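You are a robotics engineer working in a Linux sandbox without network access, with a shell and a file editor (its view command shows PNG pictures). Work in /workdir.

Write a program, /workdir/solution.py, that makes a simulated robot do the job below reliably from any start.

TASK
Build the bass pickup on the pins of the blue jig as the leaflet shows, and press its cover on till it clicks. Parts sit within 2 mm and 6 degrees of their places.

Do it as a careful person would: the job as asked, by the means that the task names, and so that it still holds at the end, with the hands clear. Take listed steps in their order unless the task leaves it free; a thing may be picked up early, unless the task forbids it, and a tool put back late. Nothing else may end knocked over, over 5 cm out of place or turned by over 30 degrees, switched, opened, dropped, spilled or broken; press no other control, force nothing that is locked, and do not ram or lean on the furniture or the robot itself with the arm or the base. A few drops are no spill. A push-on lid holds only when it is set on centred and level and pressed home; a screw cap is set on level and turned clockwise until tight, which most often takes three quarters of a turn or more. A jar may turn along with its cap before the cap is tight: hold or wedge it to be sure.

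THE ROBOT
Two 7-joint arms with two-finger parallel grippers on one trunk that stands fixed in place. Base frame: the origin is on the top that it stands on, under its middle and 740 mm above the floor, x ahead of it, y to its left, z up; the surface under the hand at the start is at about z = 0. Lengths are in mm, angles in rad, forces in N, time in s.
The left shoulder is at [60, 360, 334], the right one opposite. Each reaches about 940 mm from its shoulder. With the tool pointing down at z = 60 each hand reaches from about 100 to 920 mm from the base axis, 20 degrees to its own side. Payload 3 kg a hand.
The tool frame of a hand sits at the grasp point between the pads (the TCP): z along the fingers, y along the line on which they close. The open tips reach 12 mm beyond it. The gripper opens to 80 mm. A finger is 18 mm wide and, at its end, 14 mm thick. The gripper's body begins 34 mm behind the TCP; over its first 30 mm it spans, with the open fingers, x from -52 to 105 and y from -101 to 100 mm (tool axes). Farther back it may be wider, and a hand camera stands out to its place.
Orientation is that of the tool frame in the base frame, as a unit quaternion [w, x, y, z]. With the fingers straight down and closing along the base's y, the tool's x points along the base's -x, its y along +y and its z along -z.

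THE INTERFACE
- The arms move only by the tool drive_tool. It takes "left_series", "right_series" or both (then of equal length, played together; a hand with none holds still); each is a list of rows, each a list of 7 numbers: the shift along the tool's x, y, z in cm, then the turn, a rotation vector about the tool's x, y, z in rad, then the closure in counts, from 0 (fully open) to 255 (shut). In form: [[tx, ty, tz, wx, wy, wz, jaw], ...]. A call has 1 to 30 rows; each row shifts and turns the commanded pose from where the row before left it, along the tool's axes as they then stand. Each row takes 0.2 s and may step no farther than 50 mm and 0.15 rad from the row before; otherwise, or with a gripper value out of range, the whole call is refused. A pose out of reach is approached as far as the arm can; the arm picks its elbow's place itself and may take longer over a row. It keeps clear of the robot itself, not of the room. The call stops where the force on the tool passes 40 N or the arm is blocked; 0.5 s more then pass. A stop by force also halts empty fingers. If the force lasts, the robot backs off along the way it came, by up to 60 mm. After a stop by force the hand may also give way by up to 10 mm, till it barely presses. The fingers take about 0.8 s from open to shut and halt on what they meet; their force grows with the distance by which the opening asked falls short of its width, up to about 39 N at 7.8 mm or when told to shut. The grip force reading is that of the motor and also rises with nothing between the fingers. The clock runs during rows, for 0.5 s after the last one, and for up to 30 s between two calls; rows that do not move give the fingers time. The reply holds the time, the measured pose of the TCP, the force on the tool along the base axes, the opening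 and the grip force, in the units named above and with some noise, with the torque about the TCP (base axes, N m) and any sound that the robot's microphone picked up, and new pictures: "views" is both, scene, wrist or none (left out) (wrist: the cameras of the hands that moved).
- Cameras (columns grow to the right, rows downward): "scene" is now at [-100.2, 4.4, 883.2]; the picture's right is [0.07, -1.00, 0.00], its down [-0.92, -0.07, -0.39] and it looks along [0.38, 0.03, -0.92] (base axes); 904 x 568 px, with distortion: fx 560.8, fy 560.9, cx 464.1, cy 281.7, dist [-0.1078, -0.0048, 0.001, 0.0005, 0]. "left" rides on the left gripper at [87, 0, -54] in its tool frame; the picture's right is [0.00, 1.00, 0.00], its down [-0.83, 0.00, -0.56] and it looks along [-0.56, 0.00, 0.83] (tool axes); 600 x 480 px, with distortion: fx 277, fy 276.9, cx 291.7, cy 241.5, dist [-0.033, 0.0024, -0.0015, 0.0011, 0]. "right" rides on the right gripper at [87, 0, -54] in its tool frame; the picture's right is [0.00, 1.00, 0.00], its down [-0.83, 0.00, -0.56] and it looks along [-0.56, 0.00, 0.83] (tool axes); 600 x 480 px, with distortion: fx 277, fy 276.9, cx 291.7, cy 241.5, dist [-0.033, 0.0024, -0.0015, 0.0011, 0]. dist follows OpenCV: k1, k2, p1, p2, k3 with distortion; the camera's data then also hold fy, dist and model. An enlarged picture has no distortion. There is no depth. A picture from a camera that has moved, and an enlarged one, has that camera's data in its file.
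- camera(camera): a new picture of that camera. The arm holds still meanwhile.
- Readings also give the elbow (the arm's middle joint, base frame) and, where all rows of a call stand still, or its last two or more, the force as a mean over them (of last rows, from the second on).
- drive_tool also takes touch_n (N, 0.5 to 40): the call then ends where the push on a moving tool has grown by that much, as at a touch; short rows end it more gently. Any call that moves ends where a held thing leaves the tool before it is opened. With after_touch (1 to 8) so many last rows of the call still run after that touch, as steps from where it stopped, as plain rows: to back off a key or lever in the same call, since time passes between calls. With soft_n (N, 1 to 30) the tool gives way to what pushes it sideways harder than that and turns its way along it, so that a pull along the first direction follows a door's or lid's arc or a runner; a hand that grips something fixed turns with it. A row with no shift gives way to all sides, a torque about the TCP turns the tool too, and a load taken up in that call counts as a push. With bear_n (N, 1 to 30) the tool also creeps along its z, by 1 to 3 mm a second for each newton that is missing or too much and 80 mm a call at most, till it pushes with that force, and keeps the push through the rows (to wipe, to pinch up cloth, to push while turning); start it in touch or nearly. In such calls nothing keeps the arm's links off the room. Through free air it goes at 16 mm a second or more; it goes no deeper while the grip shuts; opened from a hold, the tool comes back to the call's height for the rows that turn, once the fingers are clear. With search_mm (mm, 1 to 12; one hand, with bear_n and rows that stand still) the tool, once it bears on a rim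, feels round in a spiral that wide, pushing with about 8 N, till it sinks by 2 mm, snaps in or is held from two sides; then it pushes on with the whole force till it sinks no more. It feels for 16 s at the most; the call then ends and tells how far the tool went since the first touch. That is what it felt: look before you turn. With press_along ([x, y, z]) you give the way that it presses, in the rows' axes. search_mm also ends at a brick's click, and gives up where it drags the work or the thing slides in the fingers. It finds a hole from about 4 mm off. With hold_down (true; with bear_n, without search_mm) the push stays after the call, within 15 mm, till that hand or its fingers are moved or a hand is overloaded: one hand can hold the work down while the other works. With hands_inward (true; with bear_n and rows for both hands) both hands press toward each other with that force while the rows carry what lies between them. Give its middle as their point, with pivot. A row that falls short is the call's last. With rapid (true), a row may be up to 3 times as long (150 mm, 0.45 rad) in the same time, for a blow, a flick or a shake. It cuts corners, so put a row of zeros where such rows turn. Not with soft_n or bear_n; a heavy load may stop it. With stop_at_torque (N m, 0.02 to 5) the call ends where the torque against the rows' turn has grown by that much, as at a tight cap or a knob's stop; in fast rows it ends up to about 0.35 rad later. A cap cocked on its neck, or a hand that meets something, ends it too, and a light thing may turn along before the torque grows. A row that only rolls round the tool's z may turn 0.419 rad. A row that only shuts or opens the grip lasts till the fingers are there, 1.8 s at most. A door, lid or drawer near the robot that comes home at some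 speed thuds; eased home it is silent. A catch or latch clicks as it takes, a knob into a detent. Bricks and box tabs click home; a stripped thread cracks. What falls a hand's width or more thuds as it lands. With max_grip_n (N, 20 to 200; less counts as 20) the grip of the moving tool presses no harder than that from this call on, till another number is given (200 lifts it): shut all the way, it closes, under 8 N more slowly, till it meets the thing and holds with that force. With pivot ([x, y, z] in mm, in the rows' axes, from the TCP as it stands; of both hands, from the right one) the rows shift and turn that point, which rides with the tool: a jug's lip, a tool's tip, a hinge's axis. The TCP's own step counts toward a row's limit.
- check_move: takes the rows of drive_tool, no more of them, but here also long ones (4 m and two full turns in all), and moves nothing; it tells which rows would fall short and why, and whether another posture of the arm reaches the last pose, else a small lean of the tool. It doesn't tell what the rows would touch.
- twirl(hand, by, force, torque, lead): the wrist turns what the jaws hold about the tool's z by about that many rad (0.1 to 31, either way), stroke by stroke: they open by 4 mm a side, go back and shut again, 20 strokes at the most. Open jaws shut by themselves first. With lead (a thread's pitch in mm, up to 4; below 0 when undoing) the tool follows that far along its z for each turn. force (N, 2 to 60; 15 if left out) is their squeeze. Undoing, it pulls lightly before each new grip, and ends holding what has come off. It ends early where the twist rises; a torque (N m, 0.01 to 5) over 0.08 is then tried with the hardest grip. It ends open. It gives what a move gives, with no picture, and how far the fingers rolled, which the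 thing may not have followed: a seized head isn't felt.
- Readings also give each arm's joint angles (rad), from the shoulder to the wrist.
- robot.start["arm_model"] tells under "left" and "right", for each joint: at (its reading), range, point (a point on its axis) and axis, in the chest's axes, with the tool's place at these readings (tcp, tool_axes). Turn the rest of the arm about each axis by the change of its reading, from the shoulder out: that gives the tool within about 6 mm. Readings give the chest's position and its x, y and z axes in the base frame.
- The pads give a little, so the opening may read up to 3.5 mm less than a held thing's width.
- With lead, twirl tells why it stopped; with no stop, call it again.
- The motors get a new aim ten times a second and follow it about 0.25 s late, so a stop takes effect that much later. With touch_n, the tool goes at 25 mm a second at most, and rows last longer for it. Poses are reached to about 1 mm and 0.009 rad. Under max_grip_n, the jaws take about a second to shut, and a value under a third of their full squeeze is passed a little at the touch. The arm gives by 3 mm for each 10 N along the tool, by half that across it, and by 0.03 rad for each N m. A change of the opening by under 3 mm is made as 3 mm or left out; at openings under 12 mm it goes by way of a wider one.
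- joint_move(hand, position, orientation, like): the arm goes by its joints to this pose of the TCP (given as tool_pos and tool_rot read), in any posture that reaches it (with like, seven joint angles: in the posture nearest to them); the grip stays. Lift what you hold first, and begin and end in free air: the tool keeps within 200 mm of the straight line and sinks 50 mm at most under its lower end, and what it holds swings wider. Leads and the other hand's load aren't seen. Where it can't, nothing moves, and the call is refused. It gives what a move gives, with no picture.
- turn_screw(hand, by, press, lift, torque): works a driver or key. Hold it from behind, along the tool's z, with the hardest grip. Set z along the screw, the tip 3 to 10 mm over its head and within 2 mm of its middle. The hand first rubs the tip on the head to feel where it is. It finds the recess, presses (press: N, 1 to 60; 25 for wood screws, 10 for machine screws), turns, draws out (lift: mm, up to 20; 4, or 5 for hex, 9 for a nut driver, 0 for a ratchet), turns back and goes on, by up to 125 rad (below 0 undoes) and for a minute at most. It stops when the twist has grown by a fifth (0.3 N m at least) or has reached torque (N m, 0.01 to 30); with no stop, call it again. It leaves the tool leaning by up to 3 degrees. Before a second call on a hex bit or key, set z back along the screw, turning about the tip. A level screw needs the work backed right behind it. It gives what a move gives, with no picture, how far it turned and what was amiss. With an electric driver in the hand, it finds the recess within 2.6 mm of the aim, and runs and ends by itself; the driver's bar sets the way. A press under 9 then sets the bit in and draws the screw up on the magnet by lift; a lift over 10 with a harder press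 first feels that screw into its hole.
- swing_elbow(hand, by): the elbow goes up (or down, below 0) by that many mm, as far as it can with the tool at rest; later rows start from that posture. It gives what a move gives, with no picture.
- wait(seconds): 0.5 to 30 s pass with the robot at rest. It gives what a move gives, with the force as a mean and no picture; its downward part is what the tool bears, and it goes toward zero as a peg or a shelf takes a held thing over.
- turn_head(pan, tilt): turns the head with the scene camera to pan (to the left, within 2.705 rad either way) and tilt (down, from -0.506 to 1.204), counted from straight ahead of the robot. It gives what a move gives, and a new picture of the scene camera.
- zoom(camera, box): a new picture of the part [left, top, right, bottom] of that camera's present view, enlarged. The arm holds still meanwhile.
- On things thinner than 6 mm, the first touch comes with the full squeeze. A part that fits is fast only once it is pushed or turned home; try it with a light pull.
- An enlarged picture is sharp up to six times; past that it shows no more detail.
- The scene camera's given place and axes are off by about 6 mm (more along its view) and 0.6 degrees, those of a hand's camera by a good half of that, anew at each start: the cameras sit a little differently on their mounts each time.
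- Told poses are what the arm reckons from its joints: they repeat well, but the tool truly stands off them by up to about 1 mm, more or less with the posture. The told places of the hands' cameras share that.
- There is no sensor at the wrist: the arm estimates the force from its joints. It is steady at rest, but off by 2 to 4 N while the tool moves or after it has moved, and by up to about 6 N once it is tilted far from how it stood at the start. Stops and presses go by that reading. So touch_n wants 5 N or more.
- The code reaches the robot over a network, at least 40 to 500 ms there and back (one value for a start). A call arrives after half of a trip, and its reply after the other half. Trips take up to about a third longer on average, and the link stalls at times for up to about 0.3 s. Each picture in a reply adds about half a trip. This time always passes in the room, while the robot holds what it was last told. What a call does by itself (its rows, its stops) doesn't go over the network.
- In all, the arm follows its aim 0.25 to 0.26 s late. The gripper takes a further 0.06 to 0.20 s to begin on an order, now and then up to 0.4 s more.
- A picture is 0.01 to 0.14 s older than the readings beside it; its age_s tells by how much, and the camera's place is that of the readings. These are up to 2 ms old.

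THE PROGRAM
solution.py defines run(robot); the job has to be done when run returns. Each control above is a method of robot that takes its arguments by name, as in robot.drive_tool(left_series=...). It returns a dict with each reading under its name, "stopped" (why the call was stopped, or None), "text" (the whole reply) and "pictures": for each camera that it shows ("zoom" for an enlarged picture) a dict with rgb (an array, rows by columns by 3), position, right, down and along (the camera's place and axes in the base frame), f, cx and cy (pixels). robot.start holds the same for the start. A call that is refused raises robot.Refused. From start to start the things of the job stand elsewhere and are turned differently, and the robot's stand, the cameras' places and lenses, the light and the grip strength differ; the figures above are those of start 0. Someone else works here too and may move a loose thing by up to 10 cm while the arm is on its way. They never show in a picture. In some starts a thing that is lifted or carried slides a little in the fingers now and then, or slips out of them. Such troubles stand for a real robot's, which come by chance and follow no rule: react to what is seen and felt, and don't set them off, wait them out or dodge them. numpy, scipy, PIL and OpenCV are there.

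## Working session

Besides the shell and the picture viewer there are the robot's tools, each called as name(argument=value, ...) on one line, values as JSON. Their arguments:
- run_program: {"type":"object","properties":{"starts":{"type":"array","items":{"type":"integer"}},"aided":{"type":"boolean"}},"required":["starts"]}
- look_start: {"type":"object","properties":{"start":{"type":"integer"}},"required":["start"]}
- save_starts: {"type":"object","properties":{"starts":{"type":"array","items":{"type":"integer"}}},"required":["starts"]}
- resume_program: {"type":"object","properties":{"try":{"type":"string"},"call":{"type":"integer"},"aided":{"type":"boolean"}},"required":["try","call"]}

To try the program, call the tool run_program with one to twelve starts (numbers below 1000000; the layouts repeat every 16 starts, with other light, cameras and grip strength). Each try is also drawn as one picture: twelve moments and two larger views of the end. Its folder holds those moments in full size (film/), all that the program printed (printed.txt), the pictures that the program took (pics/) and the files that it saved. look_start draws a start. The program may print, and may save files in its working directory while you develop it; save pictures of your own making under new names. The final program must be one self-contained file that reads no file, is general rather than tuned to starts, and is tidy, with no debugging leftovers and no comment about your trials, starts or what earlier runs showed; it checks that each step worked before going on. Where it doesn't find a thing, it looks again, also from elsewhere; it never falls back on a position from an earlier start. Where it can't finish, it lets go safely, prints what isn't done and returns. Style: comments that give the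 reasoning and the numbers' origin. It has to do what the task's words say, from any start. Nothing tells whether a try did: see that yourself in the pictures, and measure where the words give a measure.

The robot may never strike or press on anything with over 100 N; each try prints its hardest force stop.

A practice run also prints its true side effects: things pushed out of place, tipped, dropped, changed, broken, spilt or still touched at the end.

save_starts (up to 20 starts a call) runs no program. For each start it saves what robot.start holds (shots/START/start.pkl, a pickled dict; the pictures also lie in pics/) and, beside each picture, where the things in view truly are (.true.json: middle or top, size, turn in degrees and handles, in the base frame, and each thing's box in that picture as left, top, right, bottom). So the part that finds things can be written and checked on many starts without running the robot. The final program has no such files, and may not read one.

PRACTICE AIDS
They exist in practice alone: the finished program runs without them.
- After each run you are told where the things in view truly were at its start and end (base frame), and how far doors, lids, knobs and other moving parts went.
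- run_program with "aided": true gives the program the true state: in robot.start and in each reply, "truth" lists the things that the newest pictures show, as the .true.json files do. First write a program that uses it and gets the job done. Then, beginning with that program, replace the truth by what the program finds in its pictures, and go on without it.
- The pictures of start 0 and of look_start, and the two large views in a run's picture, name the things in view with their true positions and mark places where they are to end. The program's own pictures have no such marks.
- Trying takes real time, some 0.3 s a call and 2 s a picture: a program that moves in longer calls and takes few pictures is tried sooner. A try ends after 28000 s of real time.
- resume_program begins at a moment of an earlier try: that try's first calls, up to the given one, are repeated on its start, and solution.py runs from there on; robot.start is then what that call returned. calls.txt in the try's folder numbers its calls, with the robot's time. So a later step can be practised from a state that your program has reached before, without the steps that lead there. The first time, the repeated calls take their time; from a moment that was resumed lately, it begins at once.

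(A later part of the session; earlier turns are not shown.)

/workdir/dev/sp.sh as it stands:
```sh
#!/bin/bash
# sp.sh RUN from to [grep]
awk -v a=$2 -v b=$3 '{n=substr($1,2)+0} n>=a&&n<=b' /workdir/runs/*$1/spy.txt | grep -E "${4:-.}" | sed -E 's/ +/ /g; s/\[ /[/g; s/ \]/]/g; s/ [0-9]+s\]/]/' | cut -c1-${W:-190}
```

run_program(starts=[51,48,1,5,9,12], aided=true)

```text
start 51: the program ran to its end; ended at 456 s after 294 calls; force stops 0; side effects: none; picture: runs/031_start51/film.png
truly, at the start (base frame, mm): brass baseplate middle [170.0, 111.0, 7.0], turned -179.0 degrees; ceramic bar magnet middle [395.0, -127.0, 4.0], turned -154.0 degrees; maple spacer middle [282.0, -224.0, 4.0], turned -125.0 degrees; wound coil middle [286.0, 117.0, 7.0], turned -94.0 degrees; maple spacer middle [379.0, -278.0, 4.0], turned -100.0 degrees; wound coil middle [345.0, 11.0, 7.0], turned -81.0 degrees; steel pole piece middle [126.0, -32.0, 12.0], turned -95.0 degrees; steel pole piece middle [330.0, -293.0, 12.0], turned -167.0 degrees; steel pole piece middle [449.0, -270.0, 12.0], turned -132.0 degrees; steel pole piece middle [373.0, -219.0, 5.0], turned -101.0 degrees; steel pole piece middle [236.0, -96.0, 12.0], turned 93.0 degrees; steel pole piece middle [388.0, -25.0, 12.0], turned 135.0 degrees; steel pole piece middle [212.0, 29.0, 12.0], turned -126.0 degrees; steel pole piece middle [209.0, -61.0, 12.0], turned -123.0 degrees; cream pickup cover middle [395.0, 169.0, 12.0], turned 98.0 degrees; bass pickup leaflet middle [580.0, -83.0, 133.0], turned -89.0 degrees
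truly, at the end (base frame, mm): brass baseplate middle [290.0, -57.0, 27.0], turned 90.0 degrees; ceramic bar magnet middle [395.0, -127.0, 4.0], turned -154.0 degrees; maple spacer middle [356.0, -71.0, 16.0], turned -155.0 degrees; wound coil middle [286.0, 117.0, 7.0], turned -94.0 degrees; maple spacer middle [311.0, -57.0, 26.0], turned -90.0 degrees; wound coil middle [345.0, 11.0, 7.0], turned -81.0 degrees; steel pole piece middle [126.0, -32.0, 12.0], turned -95.0 degrees; steel pole piece middle [330.0, -293.0, 12.0], turned -167.0 degrees; steel pole piece middle [449.0, -270.0, 12.0], turned -132.0 degrees; steel pole piece middle [373.0, -219.0, 5.0], turned -101.0 degrees; steel pole piece middle [236.0, -96.0, 12.0], turned 93.0 degrees; steel pole piece middle [388.0, -25.0, 12.0], turned 135.0 degrees; steel pole piece middle [212.0, 29.0, 12.0], turned -126.0 degrees; steel pole piece middle [209.0, -61.0, 12.0], turned -123.0 degrees; cream pickup cover middle [395.0, 169.0, 12.0], turned 98.0 degrees; ukulele neck leaflet middle [577.0, 398.0, 133.0], turned -90.0 degrees
[70] DROP spacer at [305. -89.  76.]: [('e spacer', [350.0, -73.0, 17.0], -159, 96)]
[70] fitting the spacer: the spacer slipped out of the fingers
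[96] fitting the spacer: the spacer is not where it was seen
[150] fitting the spacer: the spacer is not where it was seen
[196] fitting the spacer: the fingers met something on their way down
[223] fitting the spacer: the spacer is not where it was seen
[268] fitting the spacer: the fingers met something on their way down
[291] not done: fitting the spacer, and the steps after it

start 48: the program ran to its end; ended at 1274 s after 850 calls; force stops 0; side effects: none; picture: runs/031_start48/film.png
truly, at the start (base frame, mm): brass baseplate middle [264.0, 72.0, 7.0], turned 60.0 degrees; ceramic bar magnet middle [493.0, -178.0, 4.0], turned -86.0 degrees; maple spacer middle [318.0, -162.0, 4.0], turned -101.0 degrees; wound coil middle [197.0, -49.0, 7.0], turned 169.0 degrees; maple spacer middle [438.0, -168.0, 4.0], turned -89.0 degrees; wound coil middle [317.0, 223.0, 7.0], turned -108.0 degrees; steel pole piece middle [236.0, -90.0, 12.0], turned 108.0 degrees; steel pole piece middle [416.0, -55.0, 12.0], turned 31.0 degrees; steel pole piece middle [78.0, -246.0, 12.0], turned -119.0 degrees; steel pole piece middle [432.0, -101.0, 12.0], turned -77.0 degrees; steel pole piece middle [103.0, -172.0, 12.0], turned 13.0 degrees; steel pole piece middle [354.0, -158.0, 12.0], turned -111.0 degrees; steel pole piece middle [294.0, -34.0, 12.0], turned 142.0 degrees; steel pole piece middle [427.0, -274.0, 12.0], turned -46.0 degrees; cream pickup cover middle [430.0, 185.0, 12.0], turned -66.0 degrees; bass pickup leaflet middle [623.0, -24.0, 133.0], turned -88.0 degrees
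truly, at the end (base frame, mm): brass baseplate middle [340.0, -7.0, 27.0], turned 90.0 degrees; ceramic bar magnet middle [341.0, -8.0, 26.0], turned -90.0 degrees; maple spacer middle [361.0, -7.0, 26.0], turned -90.0 degrees; wound coil middle [353.0, -8.0, 37.0], turned 91.0 degrees; maple spacer middle [320.0, -8.0, 26.0], turned -90.0 degrees; wound coil middle [328.0, -7.0, 36.0], turned -90.0 degrees; steel pole piece middle [352.0, 20.0, 37.0], turned 43.0 degrees; steel pole piece middle [353.0, -17.0, 37.0], turned -41.0 degrees; steel pole piece middle [78.0, -246.0, 12.0], turned -119.0 degrees; steel pole piece middle [352.0, 2.0, 37.0], turned -144.0 degrees; steel pole piece middle [604.0, -352.0, 12.0], turned -135.0 degrees; steel pole piece middle [327.0, -13.0, 48.0], turned 2.0 degrees; steel pole piece middle [353.0, -36.0, 37.0], turned 49.0 degrees; steel pole piece middle [427.0, -274.0, 12.0], turned -46.0 degrees; cream pickup cover middle [430.0, 185.0, 12.0], turned -66.0 degrees; ukulele neck leaflet middle [627.0, 448.0, 133.0], turned -90.0 degrees
[160] DROP coil at [333. -16.  85.]: [('und coil', [332.0, -17.0, 39.0], 100, 3)]
[160] fitting the coil: the coil slipped out of the fingers
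[214] DROP coil at [342. -13.  88.]: [('und coil', [343.0, -13.0, 39.0], 94, 3)]
[214] fitting the coil: the coil slipped out of the fingers
[268] DROP coil at [331. 124.  72.]: [('und coil', [338.0, 123.0, 9.0], -112, 3)]
[268] fitting the coil: the coil slipped out of the fingers
[333] fitting the coil: the coil does not go in
[400] fitting the coil: the coil does not go in
[468] fitting the coil: the coil does not go in
[666] fitting the pole: the coil does not show on the jig
[740] fitting the pole: the fingers closed to 0.0 mm, which is not the pole
[844] not done: fitting the pole, and the steps after it

start 1: the program ran to its end; ended at 809 s after 596 calls; force stops 0; side effects: none; picture: runs/031_start1/film.png
truly, at the start (base frame, mm): brass baseplate middle [223.0, 66.0, 7.0], turned -1.0 degrees; ceramic bar magnet middle [445.0, 38.0, 4.0], turned -166.0 degrees; maple spacer middle [510.0, -105.0, 4.0], turned -88.0 degrees; wound coil middle [143.0, -90.0, 7.0], turned 159.0 degrees; maple spacer middle [397.0, -213.0, 4.0], turned -80.0 degrees; wound coil middle [328.0, 192.0, 7.0], turned -107.0 degrees; steel pole piece middle [330.0, -245.0, 12.0], turned 11.0 degrees; steel pole piece middle [297.0, -336.0, 12.0], turned -115.0 degrees; steel pole piece middle [342.0, -160.0, 12.0], turned -123.0 degrees; steel pole piece middle [500.0, -282.0, 12.0], turned 53.0 degrees; steel pole piece middle [214.0, -51.0, 12.0], turned 23.0 degrees; steel pole piece middle [227.0, -90.0, 12.0], turned -49.0 degrees; steel pole piece middle [407.0, -65.0, 12.0], turned -150.0 degrees; steel pole piece middle [227.0, -302.0, 12.0], turned -37.0 degrees; cream pickup cover middle [462.0, 162.0, 12.0], turned -84.0 degrees; bass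 pickup leaflet middle [633.0, -38.0, 133.0], turned -89.0 degrees
truly, at the end (base frame, mm): brass baseplate middle [340.0, -8.0, 27.0], turned -90.0 degrees; ceramic bar magnet middle [339.0, -8.0, 26.0], turned -90.0 degrees; maple spacer middle [361.0, -8.0, 26.0], turned -90.0 degrees; wound coil middle [328.0, -7.0, 37.0], turned -90.0 degrees; wound coil middle [352.0, -8.0, 37.0], turned -90.0 degrees; steel pole piece middle [327.0, -36.0, 37.0], turned 76.0 degrees; steel pole piece middle [328.0, 21.0, 37.0], turned -47.0 degrees; steel pole piece middle [352.0, 21.0, 37.0], turned -34.0 degrees; steel pole piece middle [327.0, 3.0, 37.0], turned 140.0 degrees; steel pole piece middle [352.0, -18.0, 37.0], turned -20.0 degrees; steel pole piece middle [352.0, 1.0, 37.0], turned -117.0 degrees; steel pole piece middle [352.0, -36.0, 37.0], turned 138.0 degrees; steel pole piece middle [327.0, -17.0, 37.0], turned 13.0 degrees; cream pickup cover middle [340.0, -8.0, 34.0], turned -90.0 degrees; ukulele neck leaflet middle [627.0, 448.0, 133.0], turned -90.0 degrees
[42] DROP baseplate at [335.  -8.  80.]: [('aseplate', [352.0, -6.0, 27.0], -78, 0)]
[42] fitting the baseplate: the baseplate slipped out of the fingers
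[97] DROP baseplate at [336.  -3.  81.]: [('aseplate', [350.0, -6.0, 27.0], -80, 0)]
[97] fitting the baseplate: the baseplate slipped out of the fingers
[221] DROP spacer at [327. -12.  82.]: [('e spacer', [361.0, -7.0, 26.0], -90, 0), ('e spacer', [326.0, -7.0, 29.0],
[221] fitting the spacer: the spacer slipped out of the fingers
[592] the pickup is built and its cover has clicked

start 5: the program ran to its end; ended at 1229 s after 845 calls; force stops 0; side effects: none; picture: runs/031_start5/film.png
truly, at the start (base frame, mm): brass baseplate middle [286.0, 204.0, 7.0], turned -80.0 degrees; ceramic bar magnet middle [385.0, -306.0, 4.0], turned -134.0 degrees; maple spacer middle [415.0, -144.0, 4.0], turned -88.0 degrees; wound coil middle [395.0, 207.0, 7.0], turned 134.0 degrees; maple spacer middle [457.0, -216.0, 4.0], turned -70.0 degrees; wound coil middle [143.0, -42.0, 7.0], turned 177.0 degrees; steel pole piece middle [258.0, -79.0, 12.0], turned -39.0 degrees; steel pole piece middle [205.0, -325.0, 12.0], turned 107.0 degrees; steel pole piece middle [260.0, -22.0, 12.0], turned -117.0 degrees; steel pole piece middle [155.0, -127.0, 12.0], turned -67.0 degrees; steel pole piece middle [217.0, -7.0, 12.0], turned -31.0 degrees; steel pole piece middle [474.0, -57.0, 12.0], turned 134.0 degrees; steel pole piece middle [359.0, -167.0, 12.0], turned 2.0 degrees; steel pole piece middle [479.0, -85.0, 12.0], turned -35.0 degrees; cream pickup cover middle [442.0, 62.0, 12.0], turned 154.0 degrees; bass pickup leaflet middle [625.0, 0.0, 133.0], turned -92.0 degrees
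truly, at the end (base frame, mm): brass baseplate middle [340.0, -7.0, 27.0], turned -90.0 degrees; ceramic bar magnet middle [341.0, -8.0, 26.0], turned -90.0 degrees; maple spacer middle [362.0, -7.0, 26.0], turned -90.0 degrees; wound coil middle [328.0, -8.0, 36.0], turned 90.0 degrees; maple spacer middle [320.0, -8.0, 26.0], turned -90.0 degrees; wound coil middle [353.0, -8.0, 37.0], turned -89.0 degrees; steel pole piece middle [353.0, -36.0, 37.0], turned -14.0 degrees; steel pole piece middle [328.0, 2.0, 37.0], turned -14.0 degrees; steel pole piece middle [333.0, -27.0, 48.0], turned -100.0 degrees; steel pole piece middle [328.0, -17.0, 37.0], turned -29.0 degrees; steel pole piece middle [353.0, 2.0, 37.0], turned -101.0 degrees; steel pole piece middle [353.0, -17.0, 37.0], turned 48.0 degrees; steel pole piece middle [328.0, -36.0, 37.0], turned 37.0 degrees; steel pole piece middle [353.0, 21.0, 37.0], turned 34.0 degrees; cream pickup cover middle [442.0, 62.0, 12.0], turned 154.0 degrees; ukulele neck leaflet middle [627.0, 448.0, 133.0], turned -90.0 degrees
[65] DROP spacer at [357.  -5.  82.]: [('e spacer', [361.0, -8.0, 26.0], -90, 0)]
[86] DROP spacer at [198.  76.  69.]: [('e spacer', [198.0, 77.0, 4.0], -89, 0)]
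[86] fitting the spacer: the spacer slipped out of the fingers
[127] fitting the magnet: the magnet is not where it was seen
[224] DROP pole at [323. -37.  87.]: [('le piece', [335.0, -36.0, 48.0], -94, 89)]
[224] fitting the pole: the pole slipped out of the fingers
[273] fitting the pole: the fingers met something on their way down
[436] fitting the pole: the pole does not go in
[530] fitting the pole: the pole does not go in
[639] fitting the pole: the fingers closed to 0.0 mm, which is not the pole
[689] fitting the pole: the fingers closed to 0.0 mm, which is not the pole
[742] fitting the pole: the fingers closed to 0.0 mm, which is not the pole
[792] fitting the pole: the fingers closed to 0.0 mm, which is not the pole
[837] fitting the pole: no grip fits the pole
[845] not done: DEV no grip fits the pole, and the steps after it

start 9: the program ran to its end; ended at 143 s after 100 calls; force stops 0; side effects: none; picture: runs/031_start9/film.png
truly, at the start (base frame, mm): brass baseplate middle [208.0, 207.0, 7.0], turned -9.0 degrees; ceramic bar magnet middle [307.0, -307.0, 4.0], turned -164.0 degrees; maple spacer middle [494.0, -172.0, 4.0], turned -73.0 degrees; wound coil middle [461.0, 79.0, 7.0], turned -15.0 degrees; maple spacer middle [419.0, -166.0, 4.0], turned -75.0 degrees; wound coil middle [230.0, -50.0, 7.0], turned -172.0 degrees; steel pole piece middle [218.0, -3.0, 12.0], turned 173.0 degrees; steel pole piece middle [202.0, -320.0, 12.0], turned 141.0 degrees; steel pole piece middle [392.0, -42.0, 12.0], turned 71.0 degrees; steel pole piece middle [412.0, 27.0, 12.0], turned -105.0 degrees; steel pole piece middle [357.0, -126.0, 12.0], turned -20.0 degrees; steel pole piece middle [389.0, 22.0, 12.0], turned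 128.0 degrees; steel pole piece middle [44.0, -142.0, 12.0], turned -11.0 degrees; steel pole piece middle [365.0, -262.0, 12.0], turned -23.0 degrees; cream pickup cover middle [384.0, 216.0, 12.0], turned 139.0 degrees; bass pickup leaflet middle [633.0, -50.0, 133.0], turned -92.0 degrees
truly, at the end (base frame, mm): brass baseplate middle [272.0, 34.0, 17.0], turned -90.0 degrees; ceramic bar magnet middle [307.0, -307.0, 4.0], turned -164.0 degrees; maple spacer middle [494.0, -172.0, 4.0], turned -73.0 degrees; wound coil middle [461.0, 79.0, 7.0], turned -15.0 degrees; maple spacer middle [419.0, -166.0, 4.0], turned -75.0 degrees; wound coil middle [244.0, 175.0, 7.0], turned -149.0 degrees; steel pole piece middle [340.0, -184.0, 12.0], turned 112.0 degrees; steel pole piece middle [202.0, -320.0, 12.0], turned 141.0 degrees; steel pole piece middle [392.0, -42.0, 12.0], turned 71.0 degrees; steel pole piece middle [412.0, 27.0, 12.0], turned -105.0 degrees; steel pole piece middle [357.0, -126.0, 12.0], turned -20.0 degrees; steel pole piece middle [389.0, 22.0, 12.0], turned 128.0 degrees; steel pole piece middle [44.0, -142.0, 12.0], turned -11.0 degrees; steel pole piece middle [365.0, -262.0, 12.0], turned -23.0 degrees; cream pickup cover middle [384.0, 216.0, 12.0], turned 139.0 degrees; ukulele neck leaflet middle [627.0, 448.0, 133.0], turned -90.0 degrees
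[44] DROP baseplate at [315.  34.  77.]: [('aseplate', [272.0, 34.0, 17.0], -90, 21)]
[44] fitting the baseplate: the baseplate slipped out of the fingers
[89] fitting the baseplate: no grip fits the baseplate
[100] not done: DEV no grip fits the baseplate, and the steps after it

start 12: the program ran to its end; ended at 1483 s after 818 calls; force stops 0; side effects: none; picture: runs/031_start12/film.png
truly, at the start (base frame, mm): brass baseplate middle [221.0, -189.0, 7.0], turned 3.0 degrees; ceramic bar magnet middle [402.0, -206.0, 4.0], turned 84.0 degrees; maple spacer middle [347.0, -447.0, 4.0], turned -72.0 degrees; wound coil middle [318.0, -79.0, 7.0], turned -75.0 degrees; maple spacer middle [416.0, -462.0, 4.0], turned -101.0 degrees; wound coil middle [255.0, -278.0, 7.0], turned 43.0 degrees; steel pole piece middle [455.0, -326.0, 12.0], turned 6.0 degrees; steel pole piece middle [386.0, -394.0, 12.0], turned 114.0 degrees; steel pole piece middle [223.0, -353.0, 12.0], turned -45.0 degrees; steel pole piece middle [426.0, -169.0, 5.0], turned -96.0 degrees; steel pole piece middle [334.0, -515.0, 12.0], turned -111.0 degrees; cream pickup cover middle [423.0, -69.0, 12.0], turned 132.0 degrees; ukulele neck leaflet middle [627.0, 148.0, 133.0], turned -90.0 degrees; bass pickup leaflet middle [633.0, -360.0, 133.0], turned -89.0 degrees; pole block middle [252.0, -492.0, 7.0], turned -90.0 degrees
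truly, at the end (base frame, mm): brass baseplate middle [341.0, -308.0, 27.0], turned 90.0 degrees; maple spacer middle [320.0, -307.0, 26.0], turned 90.0 degrees; wound coil middle [329.0, -308.0, 37.0], turned -89.0 degrees; wound coil middle [353.0, -308.0, 37.0], turned 90.0 degrees; steel pole piece middle [329.0, -336.0, 37.0], turned -130.0 degrees; steel pole piece middle [353.0, -317.0, 37.0], turned -62.0 degrees; steel pole piece middle [353.0, -336.0, 37.0], turned 71.0 degrees; steel pole piece middle [353.0, -298.0, 37.0], turned 18.0 degrees; steel pole piece middle [329.0, -317.0, 37.0], turned -74.0 degrees; steel pole piece middle [354.0, -280.0, 37.0], turned -110.0 degrees; steel pole piece middle [329.0, -299.0, 37.0], turned -5.0 degrees; cream pickup cover middle [423.0, -69.0, 12.0], turned 132.0 degrees; bass pickup leaflet middle [633.0, -360.0, 133.0], turned -89.0 degrees; wax tin middle [490.0, 443.0, 20.0], turned -90.0 degrees; lemon oil middle [575.0, 438.0, 38.0], turned -90.0 degrees; ukulele neck leaflet middle [627.0, 148.0, 133.0], turned -90.0 degrees
[73] fitting the spacer: the spacer is not where it was seen
[158] DROP magnet at [ 364. -258.   69.]: [('r magnet', [366.0, -218.0, 17.0], 126, 20)]
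[158] fitting the magnet: the magnet slipped out of the fingers
[172] fitting the magnet: the magnet is not where it was seen
[216] fitting the magnet: the magnet is not where it was seen
[319] fitting the coil: the coil slipped out of the fingers
[525] DROP pole at [ 316. -376.   93.]: [('le piece', [353.0, -317.0, 37.0], -62, 0), ('le piece', [353.0, -336.0, 3
[525] fitting the pole: the pole slipped out of the fingers
[586] fitting the pole: the fingers met something on their way down
[683] fitting the pole: the fingers closed to 0.0 mm, which is not the pole
[739] DROP pole at [ 317. -121.   77.]: [('le piece', [318.0, -142.0, 5.0], 3, 90)]
[739] fitting the pole: the pole slipped out of the fingers
[769] fitting the pole: the pole slipped out of the fingers
[772] fitting the pole: the hand is caught
[806] fitting the pole: no grip fits the pole
[814] not done: DEV no grip fits the pole, and the steps after it
```

```bash
cd /workdir; for f in runs/0[2-3]*/spy.txt; do grep -H "SLIP at" $f | sed -E 's/runs\///; s/\/spy.txt//' | cut -c1-260; done; echo; grep -l "left the tool" runs/*/spy.txt | tr '\n' ' '; echo; grep -c "" runs/031_start12/calls.txt; grep -h "left the tool" runs/031_start12/spy.txt | cut -c1-300
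```

```text
020_start3:[115 167s]   SLIP at [341.9, 28.7, 57.7] [('wound coil', [343.0, 19.0, 7.0], -68.0, 0), ('steel pole piece', [388.0, -25.0, 12.0], 135.0, 0)]
030_start63:[276 342s]   SLIP at [364.2, 41.7, 82.5] [('brass baseplate', [340.0, 42.0, 27.0], -90.0, 0), ('maple spacer', [361.0, 43.0, 25.0], -90.0, 89), ('maple spacer', [395.0, 38.0, 19.0], 42.0, 155), ('steel pole piece', [399.0, 30.0, 12.0], 75.0, 0), ('
031_start12:[319 550s]   SLIP at [316.4, -78.8, 62.3] [('wound coil', [318.0, -79.0, 7.0], -74.0, 0)]
031_start12:[772 1415s]   SLIP at [316.7, -132.5, 55.4] [('steel pole piece', [314.0, -142.0, 12.0], -4.0, 0)]

runs/019_start5/spy.txt runs/020_start3/spy.txt runs/030_start63/spy.txt runs/031_start12/spy.txt 
814
[317 550s]    drive_tool left stopped in row 5 (left hand): the held thing left the tool; the commanded pose is now the measured one F [-0.4, 2.8, -2.2] w 0.0
[770 1415s]    drive_tool right stopped in row 1 (right hand): the held thing left the tool; the commanded pose is now the measured one F [-0.4, 0.3, 0.3] w 0.0
```

```bash
cd /workdir; W=200 dev/sp.sh 031_start48 268 345
```

```text
[268] DROP coil at [331. 124. 72.]: [('und coil', [338.0, 123.0, 9.0], -112, 3)]
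[268] fitting the coil: the coil slipped out of the fingers
[277] FIND {'block': 1, 'cover': 1, 'coil': 1, 'pole': 8} -> bl(249,-167|97) co(429,185|95) co(338,124|96) po(416,-55|85) po(426,-274|90) po(353,-158|84) po(77,-246|84) po(236,-90|81) po(293,-34|81) p
[277] PLAN coil [338. 124.] seat right lean 0 yaw 69 open 31.7 cost 0.8 to [352. -7.] q [1.05 0.5 0. 2.17 -0. 0.47 -0.16] 0.5s
[282] fit examine coil pic 282 sup 0.92 d [-0.13 0.02 0.05 -0. 0.48 0.41] at [338.08 124.71 -0.13 0.04 0.64 68.33]
[283] fit examine cover pic 283 sup 0.93 d [-0. -0.52 -0.18 0.01 -0.01 -0.2] at [429.23 184.25 0.28 0. -0.01 113.62]
[283] PLAN coil [338. 125.] seat right lean 1 yaw 68 open 31.7 cost 0.2 to [352. -7.] q [1.05 0.51 -0. 2.16 0. 0.48 -0.14] 0.4s
[288] drive {'touch_n': 8} off [-0.5 -0.16 0.16 0.03 0.18 -0.07] F [0.4 0.5 -0.6] T [-0.15 -0.05 -0.03] z 17.7
[289] took coil w 23.0 hold [0.44 0.17 17.74 -179.97 0.18 -179.93]
[294] fit check_hold coil pic 294 sup 0.99 d [-1.35 -0.33 1.61 -1.06 1.53 0.11] at [352.88 -7.98 73.68 -0.77 1.64 89.76]
[295] fit check_base baseplate pic 295 sup 0.97 d [0.05 0.08 0.04 -0.05 -0.1 0.] at [339.96 -6.8 19.81 -0.05 -0.1 89.77]
[296] drive_tool right stopped in row 8 (right hand): TOUCH's line, as far along as the tool got F [1.3, 0.4, -0.9] w 23.0
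[296] drive {'touch_n': 12} off [-0.23 -0.21 -6.41 0.09 0.07 -0.1] F [1.3 0.4 -0.9] T [-0.11 0.13 0.11] z 60.8
[297] drive_tool right stopped in row 5 (right hand): TOUCH's line, as far along as the tool got F [2.2, 1.2, -0.3] w 23.0
[297] drive {'touch_n': 12} off [-0.91 -0.67 -10.4 0.09 0.07 -0.1] F [2.2 1.2 -0.3] T [-0.17 0.15 0.22] z 60.7
[299] fit check_hold coil pic 299 sup 1.00 d [-0.16 -0.01 0.04 0.23 2.5 0.17] at [352.2 -7.05 84.17 0.14 2.4 90.]
[300] fit check_base baseplate pic 300 sup 0.98 d [0.04 -0.17 0.11 -0.09 -0.24 -0.07] at [340.12 -6.76 19.92 -0.09 -0.24 89.7]
[301] drive_tool right stopped in row 10 (right hand): TOUCH's line, as far along as the tool got F [1.3, 0.6, 0.2] w 23.0
[301] drive {'touch_n': 12} off [-0.97 -0.18 -5.73 -0.2 -0.04 -0.07] F [1.3 0.6 0.2] T [-0.13 0.12 -0.08] z 60.3
[302] drive_tool right stopped in row 5 (right hand): TOUCH's line, as far along as the tool got F [0.8, -0.1, 0.4] w 23.0
[302] drive {'touch_n': 12} off [-1.83 -0.57 -9.78 -0.2 -0.04 -0.07] F [0.8 -0.1 0.4] T [-0.04 0.1 -0.07] z 60.3
[304] fit check_hold coil pic 304 sup 0.99 d [-0.21 0.05 0.08 0.39 2.74 -0.01] at [352.45 -6.89 83.9 0.51 2.42 89.63]
[305] fit check_base baseplate pic 305 sup 0.98 d [0.11 0.06 -0.07 -0. -0.13 0.04] at [340.07 -6.65 19.85 -0. -0.13 89.74]
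[306] drive_tool right stopped in row 10 (right hand): TOUCH's line, as far along as the tool got F [1.2, 1.6, 0.2] w 23.0
[306] drive {'touch_n': 12} off [-1.07 -0.48 -5.94 -0.08 0.4 0.08] F [1.2 1.6 0.2] T [-0.09 0.05 -0.01] z 60.4
[307] drive_tool right stopped in row 5 (right hand): TOUCH's line, as far along as the tool got F [0.7, 1.0, -1.0] w 23.0
[307] drive {'touch_n': 12} off [-2.19 -0.18 -9.83 0.17 -0.01 0.23] F [0.7 1. -1.] T [-0.19 -0.01 0.02] z 60.3
[309] fit check_hold coil pic 309 sup 0.99 d [-0.58 0.07 0.3 0.28 2.7 -0.15] at [351.76 -7.16 84.57 0.14 2.6 89.35]
[310] fit check_base baseplate pic 310 sup 0.97 d [-0.6 -0.2 0.24 0.06 -0.07 0.03] at [340.26 -7.25 20.09 0.06 -0.07 89.76]
[311] drive_tool right stopped in row 10 (right hand): TOUCH's line, as far along as the tool got F [-0.8, 0.5, -0.8] w 23.0
[311] drive {'touch_n': 12} off [-1.66 -0.8 -5.78 -0.04 0.19 0.12] F [-0.8 0.5 -0.8] T [-0.01 -0.14 0.] z 60.3
[312] drive_tool right stopped in row 5 (right hand): TOUCH's line, as far along as the tool got F [-1.8, 0.1, 0.6] w 23.0
[312] drive {'touch_n': 12} off [-2.13 -1.31 -9.96 0.12 0.02 0.19] F [-1.8 0.1 0.6] T [-0.21 -0.3 -0.08] z 60.4
[314] fit check_hold coil pic 314 sup 0.98 d [-0.57 0.05 0.27 0.26 2.75 -0.08] at [352.36 -8.51 84.02 0.25 2.73 89.43]
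[315] fit check_base baseplate pic 315 sup 0.94 d [0.36 -0.09 -0.94 0.08 -0.04 0.01] at [340.35 -6.9 19.15 0.08 -0.04 89.78]
[316] drive_tool right stopped in row 11 (right hand): TOUCH's line, as far along as the tool got F [-0.5, -1.5, -0.9] w 23.0
[316] drive {'touch_n': 12} off [-1.18 -0.46 -6.97 0.06 0.47 0.3] F [-0.5 -1.5 -0.9] T [0.04 -0.18 0.02] z 60.2
[317] drive_tool right stopped in row 5 (right hand): TOUCH's line, as far along as the tool got F [0.6, -1.7, 1.1] w 23.0
[317] drive {'touch_n': 12} off [-2.01 -1.01 -10.89 0.22 0.3 0.21] F [0.6 -1.7 1.1] T [0.1 0.05 0.06] z 60.1
[319] fit check_hold coil pic 319 sup 0.98 d [-0.48 -0.03 0.19 -0.05 2.53 0.03] at [352.69 -8.2 84.7 -0.17 2.74 89.47]
[320] fit check_base baseplate pic 320 sup 0.93 d [-0.28 -0.29 1.21 0.01 -0.1 -0.02] at [340.64 -7.17 20.36 0.01 -0.1 89.76]
[321] drive_tool right stopped in row 10 (right hand): TOUCH's line, as far along as the tool got F [0.4, 0.9, -0.8] w 23.0
[321] drive {'touch_n': 12} off [-1.83 -1.11 -5.75 0.02 0.3 0.09] F [0.4 0.9 -0.8] T [-0.06 -0.27 -0.05] z 60.2
[322] drive_tool right stopped in row 5 (right hand): TOUCH's line, as far along as the tool got F [-0.5, 0.8, 0.7] w 23.0
[322] drive {'touch_n': 12} off [-2.52 -2.11 -9.5 0.19 0.12 0.15] F [-0.5 0.8 0.7] T [-0.06 -0.06 -0.02] z 59.9
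[324] fit check_hold coil pic 324 sup 0.99 d [-0.48 0. 0.16 0.03 2.84 0.14] at [353.49 -8.43 84.45 -0.13 2.79 89.64]
[325] fit check_base baseplate pic 325 sup 0.89 d [0.22 -0.3 -0.37 0.01 -0.1 -0.01] at [339.94 -6.96 19.99 0.01 -0.1 89.75]
[326] drive_tool right stopped in row 10 (right hand): TOUCH's line, as far along as the tool got F [1.7, 0.8, 1.1] w 23.0
[326] drive {'touch_n': 12} off [-2.78 -1.01 -5.58 0.01 0.11 -0.13] F [1.7 0.8 1.1] T [0.01 -0.04 0.01] z 59.8
[327] drive_tool right stopped in row 5 (right hand): TOUCH's line, as far along as the tool got F [2.3, 0.7, -0.5] w 23.0
[327] drive {'touch_n': 12} off [-3.64 -1.22 -9.71 0.1 -0.14 -0.06] F [2.3 0.7 -0.5] T [-0.03 0.25 -0.02] z 59.9
[329] fit check_hold coil pic 329 sup 0.96 d [-0.35 0.02 0.17 0.12 2.94 0.01] at [352.66 -6.36 84.33 0.01 2.65 89.7]
[330] fit check_base baseplate pic 330 sup 0.93 d [-0.08 -0.16 0.17 0.01 -0.05 0.02] at [340.09 -7.04 20.17 0.01 -0.05 89.77]
[331] drive_tool right stopped in row 10 (right hand): TOUCH's line, as far along as the tool got F [0.7, -0.5, 2.4] w 23.0
[331] drive {'touch_n': 12} off [-2.5 -0.5 -5.99 0.1 -0.03 -0.28] F [0.7 -0.5 2.4] T [-0.07 -0.04 0.1] z 60.1
[332] drive_tool right stopped in row 5 (right hand): TOUCH's line, as far along as the tool got F [0.0, -0.6, 3.5] w 23.0
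[332] drive {'touch_n': 12} off [-4.25 -0.99 -9.71 0.1 -0.03 -0.28] F [0. -0.6 3.5] T [-0.01 0. 0.] z 60.1
[333] fitting the coil: the coil does not go in
[338] drive {'touch_n': 8} off [-0.94 -0.08 -2.16 0.06 -0.36 0.11] F [-0.1 -0.3 4.5] T [-0.58 0.12 0.12] z 16.7
```

```bash
cd /workdir; W=170 dev/sp.sh 031_start48 140 268 "FIND|PLAN|FALLEN|DROP|fitting|took|SEAT|fitted"; echo ....; W=170 dev/sp.sh 031_start48 334 850 "FIND|PLAN|FALLEN|DROP|fitting|SEAT|fitted" | head -90
```

```text
[141] SEAT magnet True [0.31 -0.15 0.02 0.08 -0.08 -0.03]
[141] the magnet is fitted
[141] PLAN coil [196. -49.] seat left lean -0 yaw -11 open 31.7 cost 1.0 to [352. -7.] q [1.22 0.29 -0.01 2.58 0. 0.27 1.01] 0.6s
[150] PLAN coil [197. -49.] seat left lean 0 yaw -12 open 31.7 cost 0.4 to [352. -7.] q [1.2 0.29 0.01 2.57 -0. 0.28 1.01] 0.4s
[154] took coil w 23.0 hold [19.06 0.58 17.59 -179.84 0.11 0.29]
[160] DROP coil at [333. -16. 85.]: [('und coil', [332.0, -17.0, 39.0], 100, 3)]
[160] fitting the coil: the coil slipped out of the fingers
[168] FIND {'block': 1, 'cover': 1, 'coil': 2, 'pole': 8} -> bl(249,-167|96) co(429,185|96) co(317,224|98) po(416,-55|83) po(426,-274|90) po(353,-158|85) po(236,-90|81) p
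[180] FIND {'coil': 1} -> 0.1s
[193] FIND {'coil': 1} -> 0.2s
[196] FIND {'coil': 1} -> 0.1s
[199] FIND {'coil': 1} -> 0.1s
[199] FALLEN coil (array([331.88, -16.68, 32.16, 0.62, 2.93, 100.11]), np.float64(0.9407787030720971)) 2.8s
[199] PLAN coil [332. -16.] seat right lean 3 yaw 100 open 31.7 cost 0.8 to [352. -7.] q [0.81 0.2 0.09 2.57 -0.12 0.42 -0.74] 0.5s
[204] PLAN coil [332. -16.] seat right lean 3 yaw 100 open 31.7 cost 0.3 to [352. -7.] q [0.78 0.2 0.11 2.56 -0.12 0.43 -0.74] 0.4s
[208] took coil w 23.0 hold [0.5 -0.01 18.41 -179.95 -0.04 179.78]
[214] DROP coil at [342. -13. 88.]: [('und coil', [343.0, -13.0, 39.0], 94, 3)]
[214] fitting the coil: the coil slipped out of the fingers
[222] FIND {'block': 1, 'cover': 1, 'coil': 2, 'pole': 8} -> bl(249,-167|99) co(429,185|95) co(317,224|98) po(426,-274|91) po(77,-246|87) po(416,-55|82) po(353,-158|83) p
[235] FIND {'coil': 1} -> 0.3s
[247] FIND {'coil': 1} -> 0.1s
[250] FIND {'coil': 1} -> 0.0s
[253] FIND {'coil': 1} -> 0.1s
[253] FALLEN coil (array([344.61, -13.36, 30.73, -6.37, 5.3 , 92.84]), np.float64(0.9801561162423484)) 3.0s
[253] PLAN coil [317. 224.] seat right lean 0 yaw 72 open 31.7 cost 0.8 to [352. -7.] q [1.15 0.67 0. 1.86 -0. 0.62 -0.1] 0.5s
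[258] PLAN coil [317. 224.] seat right lean 0 yaw 72 open 31.7 cost 0.2 to [352. -7.] q [1.15 0.67 0. 1.86 -0. 0.62 -0.1] 0.5s
[262] took coil w 23.0 hold [0.21 -0.26 17.8 -179.87 -0.01 -179.94]
[268] DROP coil at [331. 124. 72.]: [('und coil', [338.0, 123.0, 9.0], -112, 3)]
[268] fitting the coil: the coil slipped out of the fingers
....
[348] FIND {'block': 1, 'cover': 1, 'coil': 1, 'pole': 8} -> bl(249,-167|97) co(429,185|95) co(196,9|100) po(426,-274|92) po(236,-90|82) po(293,-34|81) po(353,-158|83) po
[348] PLAN coil [196. 9.] seat left lean -0 yaw -120 open 31.7 cost 1.0 to [352. -7.] q [1.2 0.19 0. 2.78 -0. 0.17 -0.9] 0.6s
[353] PLAN coil [197. 9.] seat left lean 0 yaw -120 open 31.7 cost 0.4 to [352. -7.] q [1.21 0.19 -0.01 2.78 0. 0.18 -0.9] 0.4s
[400] fitting the coil: the coil does not go in
[414] FIND {'block': 1, 'cover': 1, 'coil': 1, 'pole': 8} -> bl(249,-167|99) co(429,185|97) co(243,128|98) po(426,-274|91) po(236,-90|82) po(77,-246|84) po(353,-158|83) p
[414] PLAN coil [243. 128.] seat right lean -0 yaw 120 open 31.7 cost 0.8 to [352. -6.] q [1.21 0.43 0.01 2.31 -0. 0.4 -0.88] 0.5s
[419] PLAN coil [244. 127.] seat right lean 0 yaw 120 open 31.7 cost 0.2 to [352. -6.] q [1.21 0.43 0. 2.31 -0. 0.4 -0.88] 0.5s
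[468] fitting the coil: the coil does not go in
[483] FIND {'block': 1, 'cover': 1, 'coil': 1, 'pole': 8} -> bl(249,-167|97) co(429,185|95) co(198,10|96) po(416,-55|85) po(426,-274|91) po(236,-90|82) po(293,-34|80) po(
[483] PLAN coil [344. -12.] seat left lean -5 yaw -87 open 30.7 cost 1.4 to [352. -7.] q [1.01 0.21 -0.09 2.6 -0.11 0.2 -0.49] 0.4s
[489] PLAN coil [344. -12.] seat left lean -2 yaw -86 open 31.7 cost 0.4 to [352. -7.] q [0.89 0.23 0.02 2.52 0.12 0.38 -0.7] 0.4s
[509] SEAT coil True [0.13 -0.39 0.17 0.52 -0.13 -0.05]
[509] the coil is fitted
[509] PLAN coil [198. 10.] seat left lean -0 yaw -150 open 31.7 cost 1.1 to [328. -7.] q [1.08 0.18 0.14 2.77 -0.12 0.2 -1.29] 0.6s
[512] PLAN coil [198. 10.] seat left lean 0 yaw -150 open 31.7 cost 0.8 to [328. -7.] q [1.1 0.18 0.12 2.77 -0.12 0.2 -1.29] 0.6s
[530] SEAT coil True [-0.18 0.11 0.1 -0.57 0.02 -0.2]
[530] the coil is fitted
[530] PLAN pole [294. -33.] seat left lean -0 yaw -0 open 15.3 cost 1.5 to [353. -35.] q [1.04 0.28 0. 2.54 -0. 0.32 1.04] 0.3s
[533] PLAN pole [293. -34.] seat left lean -0 yaw -0 open 16.7 cost 1.4 to [353. -35.] q [1.05 0.28 0. 2.54 -0. 0.32 1.04] 0.5s
[552] SEAT pole True [-0.1 0.11 0.42 -0.56 -0.24 -0.]
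[552] the pole is fitted
[552] PLAN pole [416. -55.] seat left lean -0 yaw -22 open 17.4 cost 0.3 to [353. -17.] q [0.86 0.45 0. 2.22 -0. 0.47 0.47] 0.9s
[556] PLAN pole [416. -54.] seat left lean -0 yaw -22 open 17.4 cost 0.2 to [353. -17.] q [0.86 0.45 0. 2.22 -0. 0.47 0.47] 0.8s
[574] SEAT pole True [0.04 0.09 0.35 -0.51 0.25 -0.]
[574] the pole is fitted
[574] PLAN pole [432. -100.] seat left lean -0 yaw -23 open 17.4 cost 0.3 to [353. 3.] q [0.89 0.54 0. 2.06 0. 0.54 0.5] 0.8s
[577] PLAN pole [432. -100.] seat left lean -0 yaw -23 open 17.4 cost 0.2 to [353. 3.] q [0.89 0.54 -0. 2.05 0. 0.54 0.5] 0.7s
[595] SEAT pole True [-0.13 0.13 0.31 -0.66 -0.38 0.]
[595] the pole is fitted
[595] PLAN pole [236. -90.] seat left lean -0 yaw -24 open 17.1 cost 0.6 to [352. 22.] q [1.2 0.33 0. 2.45 -0. 0.36 0.77] 1.5s
[598] PLAN pole [236. -89.] seat left lean -0 yaw -24 open 17.4 cost 0.5 to [352. 22.] q [1.2 0.33 0. 2.45 -0. 0.36 0.77] 1.3s
[616] SEAT pole True [-0.04 -0.15 0.59 0.8 -0.44 0.]
[616] the pole is fitted
[616] PLAN pole [353. -158.] seat left lean -0 yaw -157 open 17.4 cost 0.3 to [328. -36.] q [1.06 0.55 0. 2.04 -0. 0.55 -1.69] 1.0s
[619] PLAN pole [354. -158.] seat left lean -0 yaw -157 open 17.4 cost 0.2 to [328. -36.] q [1.05 0.55 0. 2.04 -0. 0.55 -1.69] 1.0s
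[666] fitting the pole: the coil does not show on the jig
[674] FIND {'block': 1, 'cover': 1, 'pole': 3} -> po(77,-247|86) po(103,-172|77) 2.5s
[687] FIND {'cover': 1, 'pole': 1} -> 0.5s
[699] FIND {'cover': 1, 'pole': 1} -> 1.4s
[702] FIND {'cover': 1, 'pole': 1} -> 0.1s
[705] FIND {'cover': 1, 'pole': 1} -> 0.2s
[705] PLAN pole [103. -172.] carry right lean -0 yaw -137 open 17.4 cost 7.7 to [604. -352.] q [1.04 0.17 0.51 2.85 2.63 -0.17 1.3] 4.0s
[710] PLAN pole [103. -172.] carry right lean -0 yaw -137 open 17.4 cost 6.9 to [604. -352.] q [1.02 0.17 0.52 2.85 2.63 -0.17 1.29] 4.3s
[724] PLAN pole [77. -247.] carry right lean 60 yaw 59 open 17.4 cost 5.2 to [77. -247.] q [1.34 0.21 -0.13 2.86 0.19 1.13 -0.01] 1.3s
[732] PLAN pole [78. -246.] carry right lean 60 yaw 59 open 17.4 cost 4.8 to [77. -247.] q [1.34 0.21 -0.13 2.85 0.19 1.13 -0.01] 1.2s
[740] fitting the pole: the fingers closed to 0.0 mm, which is not the pole
[749] FIND {'block': 1, 'cover': 1, 'pole': 4} -> po(77,-247|83) 2.4s
[762] FIND {'cover': 1, 'pole': 3} -> 0.4s
[774] FIND {'cover': 1, 'pole': 3} -> 1.3s
[777] FIND {'cover': 1, 'pole': 3} -> 0.2s
[780] FIND {'cover': 1, 'pole': 3} -> 0.2s
[780] PLAN pole [605. -352.] carry right lean -0 yaw 66 open 17.4 cost 0.6 to [604. -352.] q [0.01 0.47 0. 2.23 0. 0.44 -1.13] 2.2s
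[784] PLAN pole [604. -352.] carry right lean -0 yaw 66 open 17.4 cost 0.1 to [604. -352.] q [0.02 0.47 -0. 2.23 0. 0.44 -1.13] 2.2s
[792] PLAN pole [604. -352.] carry right lean -0 yaw 66 open 17.4 cost 0.1 to [604. -352.] q [0.01 0.47 0. 2.23 0. 0.44 -1.13] 2.2s
[796] PLAN pole [605. -352.] carry right lean -0 yaw 66 open 17.4 cost 0.1 to [604. -352.] q [0.01 0.47 0. 2.23 -0. 0.45 -1.13] 2.3s
[808] PLAN pole [605. -352.] carry right lean -0 yaw 66 open 17.4 cost 0.1 to [604. -352.] q [0.01 0.47 0. 2.23 0. 0.44 -1.13] 2.2s
[810] PLAN pole [605. -352.] carry right lean -0 yaw 66 open 17.4 cost 0.1 to [604. -352.] q [0.01 0.47 0. 2.23 0. 0.45 -1.13] 2.1s
[818] PLAN pole [605. -352.] carry right lean -0 yaw 66 open 17.4 cost 0.1 to [604. -352.] q [0.01 0.47 0. 2.23 0. 0.44 -1.13] 2.2s
[820] PLAN pole [604. -352.] carry right lean -0 yaw 66 open 17.4 cost 0.1 to [604. -352.] q [0.01 0.47 0. 2.23 0. 0.44 -1.13] 2.2s
[830] PLAN pole [604. -352.] carry right lean -0 yaw 66 open 17.4 cost 0.1 to [604. -352.] q [0.01 0.47 0. 2.23 0. 0.44 -1.13] 2.4s
[834] PLAN pole [605. -352.] carry right lean -0 yaw 66 open 17.4 cost 0.1 to [604. -352.] q [0.01 0.47 -0. 2.22 0. 0.45 -1.13] 2.1s
[844] not done: fitting the pole, and the steps after it
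```

```bash
cd /workdir; W=200 dev/sp.sh 031_start48 616 676 | cut -c1-200
```

```text
[616] fit check_seat pole pic 616 sup 0.99 d [-0.04 -0.15 0.59 0.8 -0.44 0.] at [352.82 20.69 25.4 1.08 -0.63 90.27]
[616] SEAT pole True [-0.04 -0.15 0.59 0.8 -0.44 0.]
[616] the pole is fitted
[616] PLAN pole [353. -158.] seat left lean -0 yaw -157 open 17.4 cost 0.3 to [328. -36.] q [1.06 0.55 0. 2.04 -0. 0.55 -1.69] 1.0s
[619] fit examine pole pic 619 sup 0.78 d [0.25 -0.16 0.1 0.05 0.01 0.] at [354.42 -157.62 0.08 0.05 0.02 0.]
[619] PLAN pole [354. -158.] seat left lean -0 yaw -157 open 17.4 cost 0.2 to [328. -36.] q [1.05 0.55 0. 2.04 -0. 0.55 -1.69] 1.0s
[622] drive {'touch_n': 8} off [0.06 0.33 0.28 0.09 0.14 0.08] F [0.7 0.2 1.1] T [-0.02 0.25 0.12] z 28.8
[623] took pole w 8.2 hold [-0.26 -0.39 28.92 -180. -0.24 22.73]
[627] fit check_hold pole pic 627 sup 0.69 d [0.03 -0.18 0.09 0.87 0.23 -0.] at [329.93 -35.06 71.17 0.23 -0.32 67.4]
[627] fit check_hold pole pic 627 sup 0.69 d [-0.07 -0.19 0.04 0.93 0.32 -0.08] at [329.9 -35.16 71.11 0.3 -0.23 67.32]
[628] fit check_base coil pic 628 sup 0.97 d [-0.04 -0.37 0.3 -0.02 -0.16 -0.15] at [327.52 -6.84 29.85 -0.02 -0.16 89.98]
[629] drive {'touch_n': 12} off [0.09 0.64 -0.47 0.11 0.32 -0.27] F [0.6 -1.4 1.3] T [-0.01 0.11 0.1] z 76.0
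[630] drive_tool left stopped in row 9 (left hand): TOUCH's line, as far along as the tool got F [0.4, -0.9, 3.1] w 8.2
[630] drive {'touch_n': 12} off [-0.53 0.86 -10.09 0.11 0.15 -0.27] F [0.4 -0.9 3.1] T [-0.03 0.04 -0.02] z 71.4
[632] fit check_hold pole pic 632 sup 0.83 d [1.39 1.03 0.44 2.21 -2.51 0.] at [326.39 -31.96 83.02 2.26 -2.73 67.01]
[633] fit check_base coil pic 633 sup 0.98 d [0.12 0.39 0.61 -0.04 -0.23 0.04] at [327.14 -5.73 30.46 -0.04 -0.23 90.01]
[634] drive {'touch_n': 12} off [-0.45 0.79 -0.1 0.14 0.25 -0.04] F [-0.6 1.2 1.] T [-0.24 -0.11 -0.09] z 75.8
[635] drive_tool left stopped in row 8 (left hand): TOUCH's line, as far along as the tool got F [-0.9, -0.8, 2.8] w 8.2
[635] drive {'touch_n': 12} off [-0.92 1.17 -9.63 -0.02 0.08 0.12] F [-0.9 -0.8 2.8] T [-0.11 0.13 0.06] z 71.4
[637] fit check_hold pole pic 637 sup 0.85 d [0.78 0.44 0.08 1.12 -1.86 -0.] at [326.6 -30.17 83.06 1.26 -2.22 67.03]
[638] fit check_base coil pic 638 sup 0.98 d [-0.3 -0.27 -0.84 -0.01 0.14 -0.01] at [327.41 -6.02 29.62 -0.01 0.14 90.01]
[639] drive {'touch_n': 12} off [0.06 0.15 0.02 -0.06 0.33 0.08] F [-0.5 0.2 0.9] T [-0.1 0.16 -0.05] z 74.8
[640] drive_tool left stopped in row 8 (left hand): TOUCH's line, as far along as the tool got F [0.4, 0.1, 2.7] w 8.2
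[640] drive {'touch_n': 12} off [-1.45 0.84 -10.33 -0.06 0.33 0.08] F [0.4 0.1 2.7] T [0.04 0.12 -0.11] z 71.6
[642] fit check_hold pole pic 642 sup 0.82 d [0.47 0.25 -0.04 0.7 -1.41 -0.] at [327.12 -29.71 82.92 0.73 -1.59 67.03]
[643] fit check_base coil pic 643 sup 0.95 d [0.21 -0.13 0.6 -0.04 -0.24 -0.03] at [327.54 -5.81 30.22 -0.04 -0.24 89.99]
[644] drive {'touch_n': 12} off [-0.35 -0.25 0.16 0. -0.02 0.15] F [-0.1 0.4 0.5] T [-0.29 -0.11 0.19] z 75.0
[645] drive_tool left stopped in row 8 (left hand): TOUCH's line, as far along as the tool got F [0.2, -0.5, 2.2] w 8.2
[645] drive {'touch_n': 12} off [-1.93 0.63 -9.64 0. -0.02 0.15] F [0.2 -0.5 2.2] T [-0.19 0.13 0.04] z 71.6
[647] fit check_hold pole pic 647 sup 0.81 d [-0.06 -0.01 -0.14 0.3 -0.43 -0.] at [327.56 -27.91 82.08 0.35 -0.69 66.99]
[648] fit check_base coil pic 648 sup 0.98 d [0.02 -0.14 -0.09 -0.04 -0.17 -0.05] at [327.67 -5.79 30.13 -0.03 -0.17 89.97]
[649] drive {'touch_n': 12} off [-0.75 -0.17 0.47 -0.31 0.01 0.07] F [0.8 0.1 -0.3] T [-0.15 0.02 0.04] z 74.5
[650] drive_tool left stopped in row 8 (left hand): TOUCH's line, as far along as the tool got F [0.6, 0.4, 1.2] w 8.2
[650] drive {'touch_n': 12} off [-2.5 0.13 -8.61 -0.31 0.01 0.07] F [0.6 0.4 1.2] T [-0.25 0.1 -0.05] z 71.5
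[652] fit check_hold pole pic 652 sup 0.78 d [-0.06 -0.01 -0.09 0.12 -0.21 0.] at [327.03 -24.05 81.5 -0.08 -0.5 66.99]
[652] fit check_hold pole pic 652 sup 0.78 d [0.06 0.02 -0.14 0.3 -0.7 0.36] at [327.04 -23.93 81.45 0.09 -1. 67.35]
[653] fit check_base coil pic 653 sup 0.99 d [-0.05 -0.03 0.24 -0.03 -0.23 -0.03] at [327.7 -5.84 30.37 -0.03 -0.23 89.98]
[654] drive {'touch_n': 12} off [-1.3 -0.32 1.94 -0.28 0.18 0.09] F [0.5 0. 2.] T [-0.05 0.03 0.06] z 72.7
[655] drive_tool left stopped in row 7 (left hand): TOUCH's line, as far along as the tool got F [0.4, 0.1, 3.1] w 8.2
[655] drive {'touch_n': 12} off [-2.95 0.27 -7.59 -0.28 0.18 0.09] F [0.4 0.1 3.1] T [-0.16 0.11 0.15] z 71.7
[657] fit check_hold pole pic 657 sup 0.76 d [-0.06 -0.05 -0.06 -0.07 -0.04 0.] at [327.45 -20.3 80.35 -0.13 -0.58 66.98]
[657] fit check_hold pole pic 657 sup 0.76 d [0.03 -0.02 -0.07 0.02 -0.31 0.36] at [327.46 -20.21 80.33 -0.05 -0.85 67.33]
[658] fit check_base coil pic 658 sup 1.00 d [-0. 0.08 0. -0. 0. -0.12] at [327.62 -5.84 30.37 -0. 0. 89.94]
[659] drive {'touch_n': 12} off [-1. -0.09 0.47 -0.23 -0.06 0.06] F [0.1 0.4 0.5] T [-0.01 -0.01 0.31] z 73.1
[660] drive {'touch_n': 12} off [-1.51 -0.04 -1.85 -0.23 -0.06 0.06] F [-1.3 1.3 5.2] T [-0.07 0.01 0.29] z 71.5
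[666] fit check_base coil pic 666 sup 0.00 d [0. 0. 0. 0. 0. 0.] at [327.62 -5.84 30.37 0. 0. 90.16]
[666] fitting the pole: the coil does not show on the jig
[674] FIND {'block': 1, 'cover': 1, 'pole': 3} -> po(77,-247|86) po(103,-172|77) 2.5s
```

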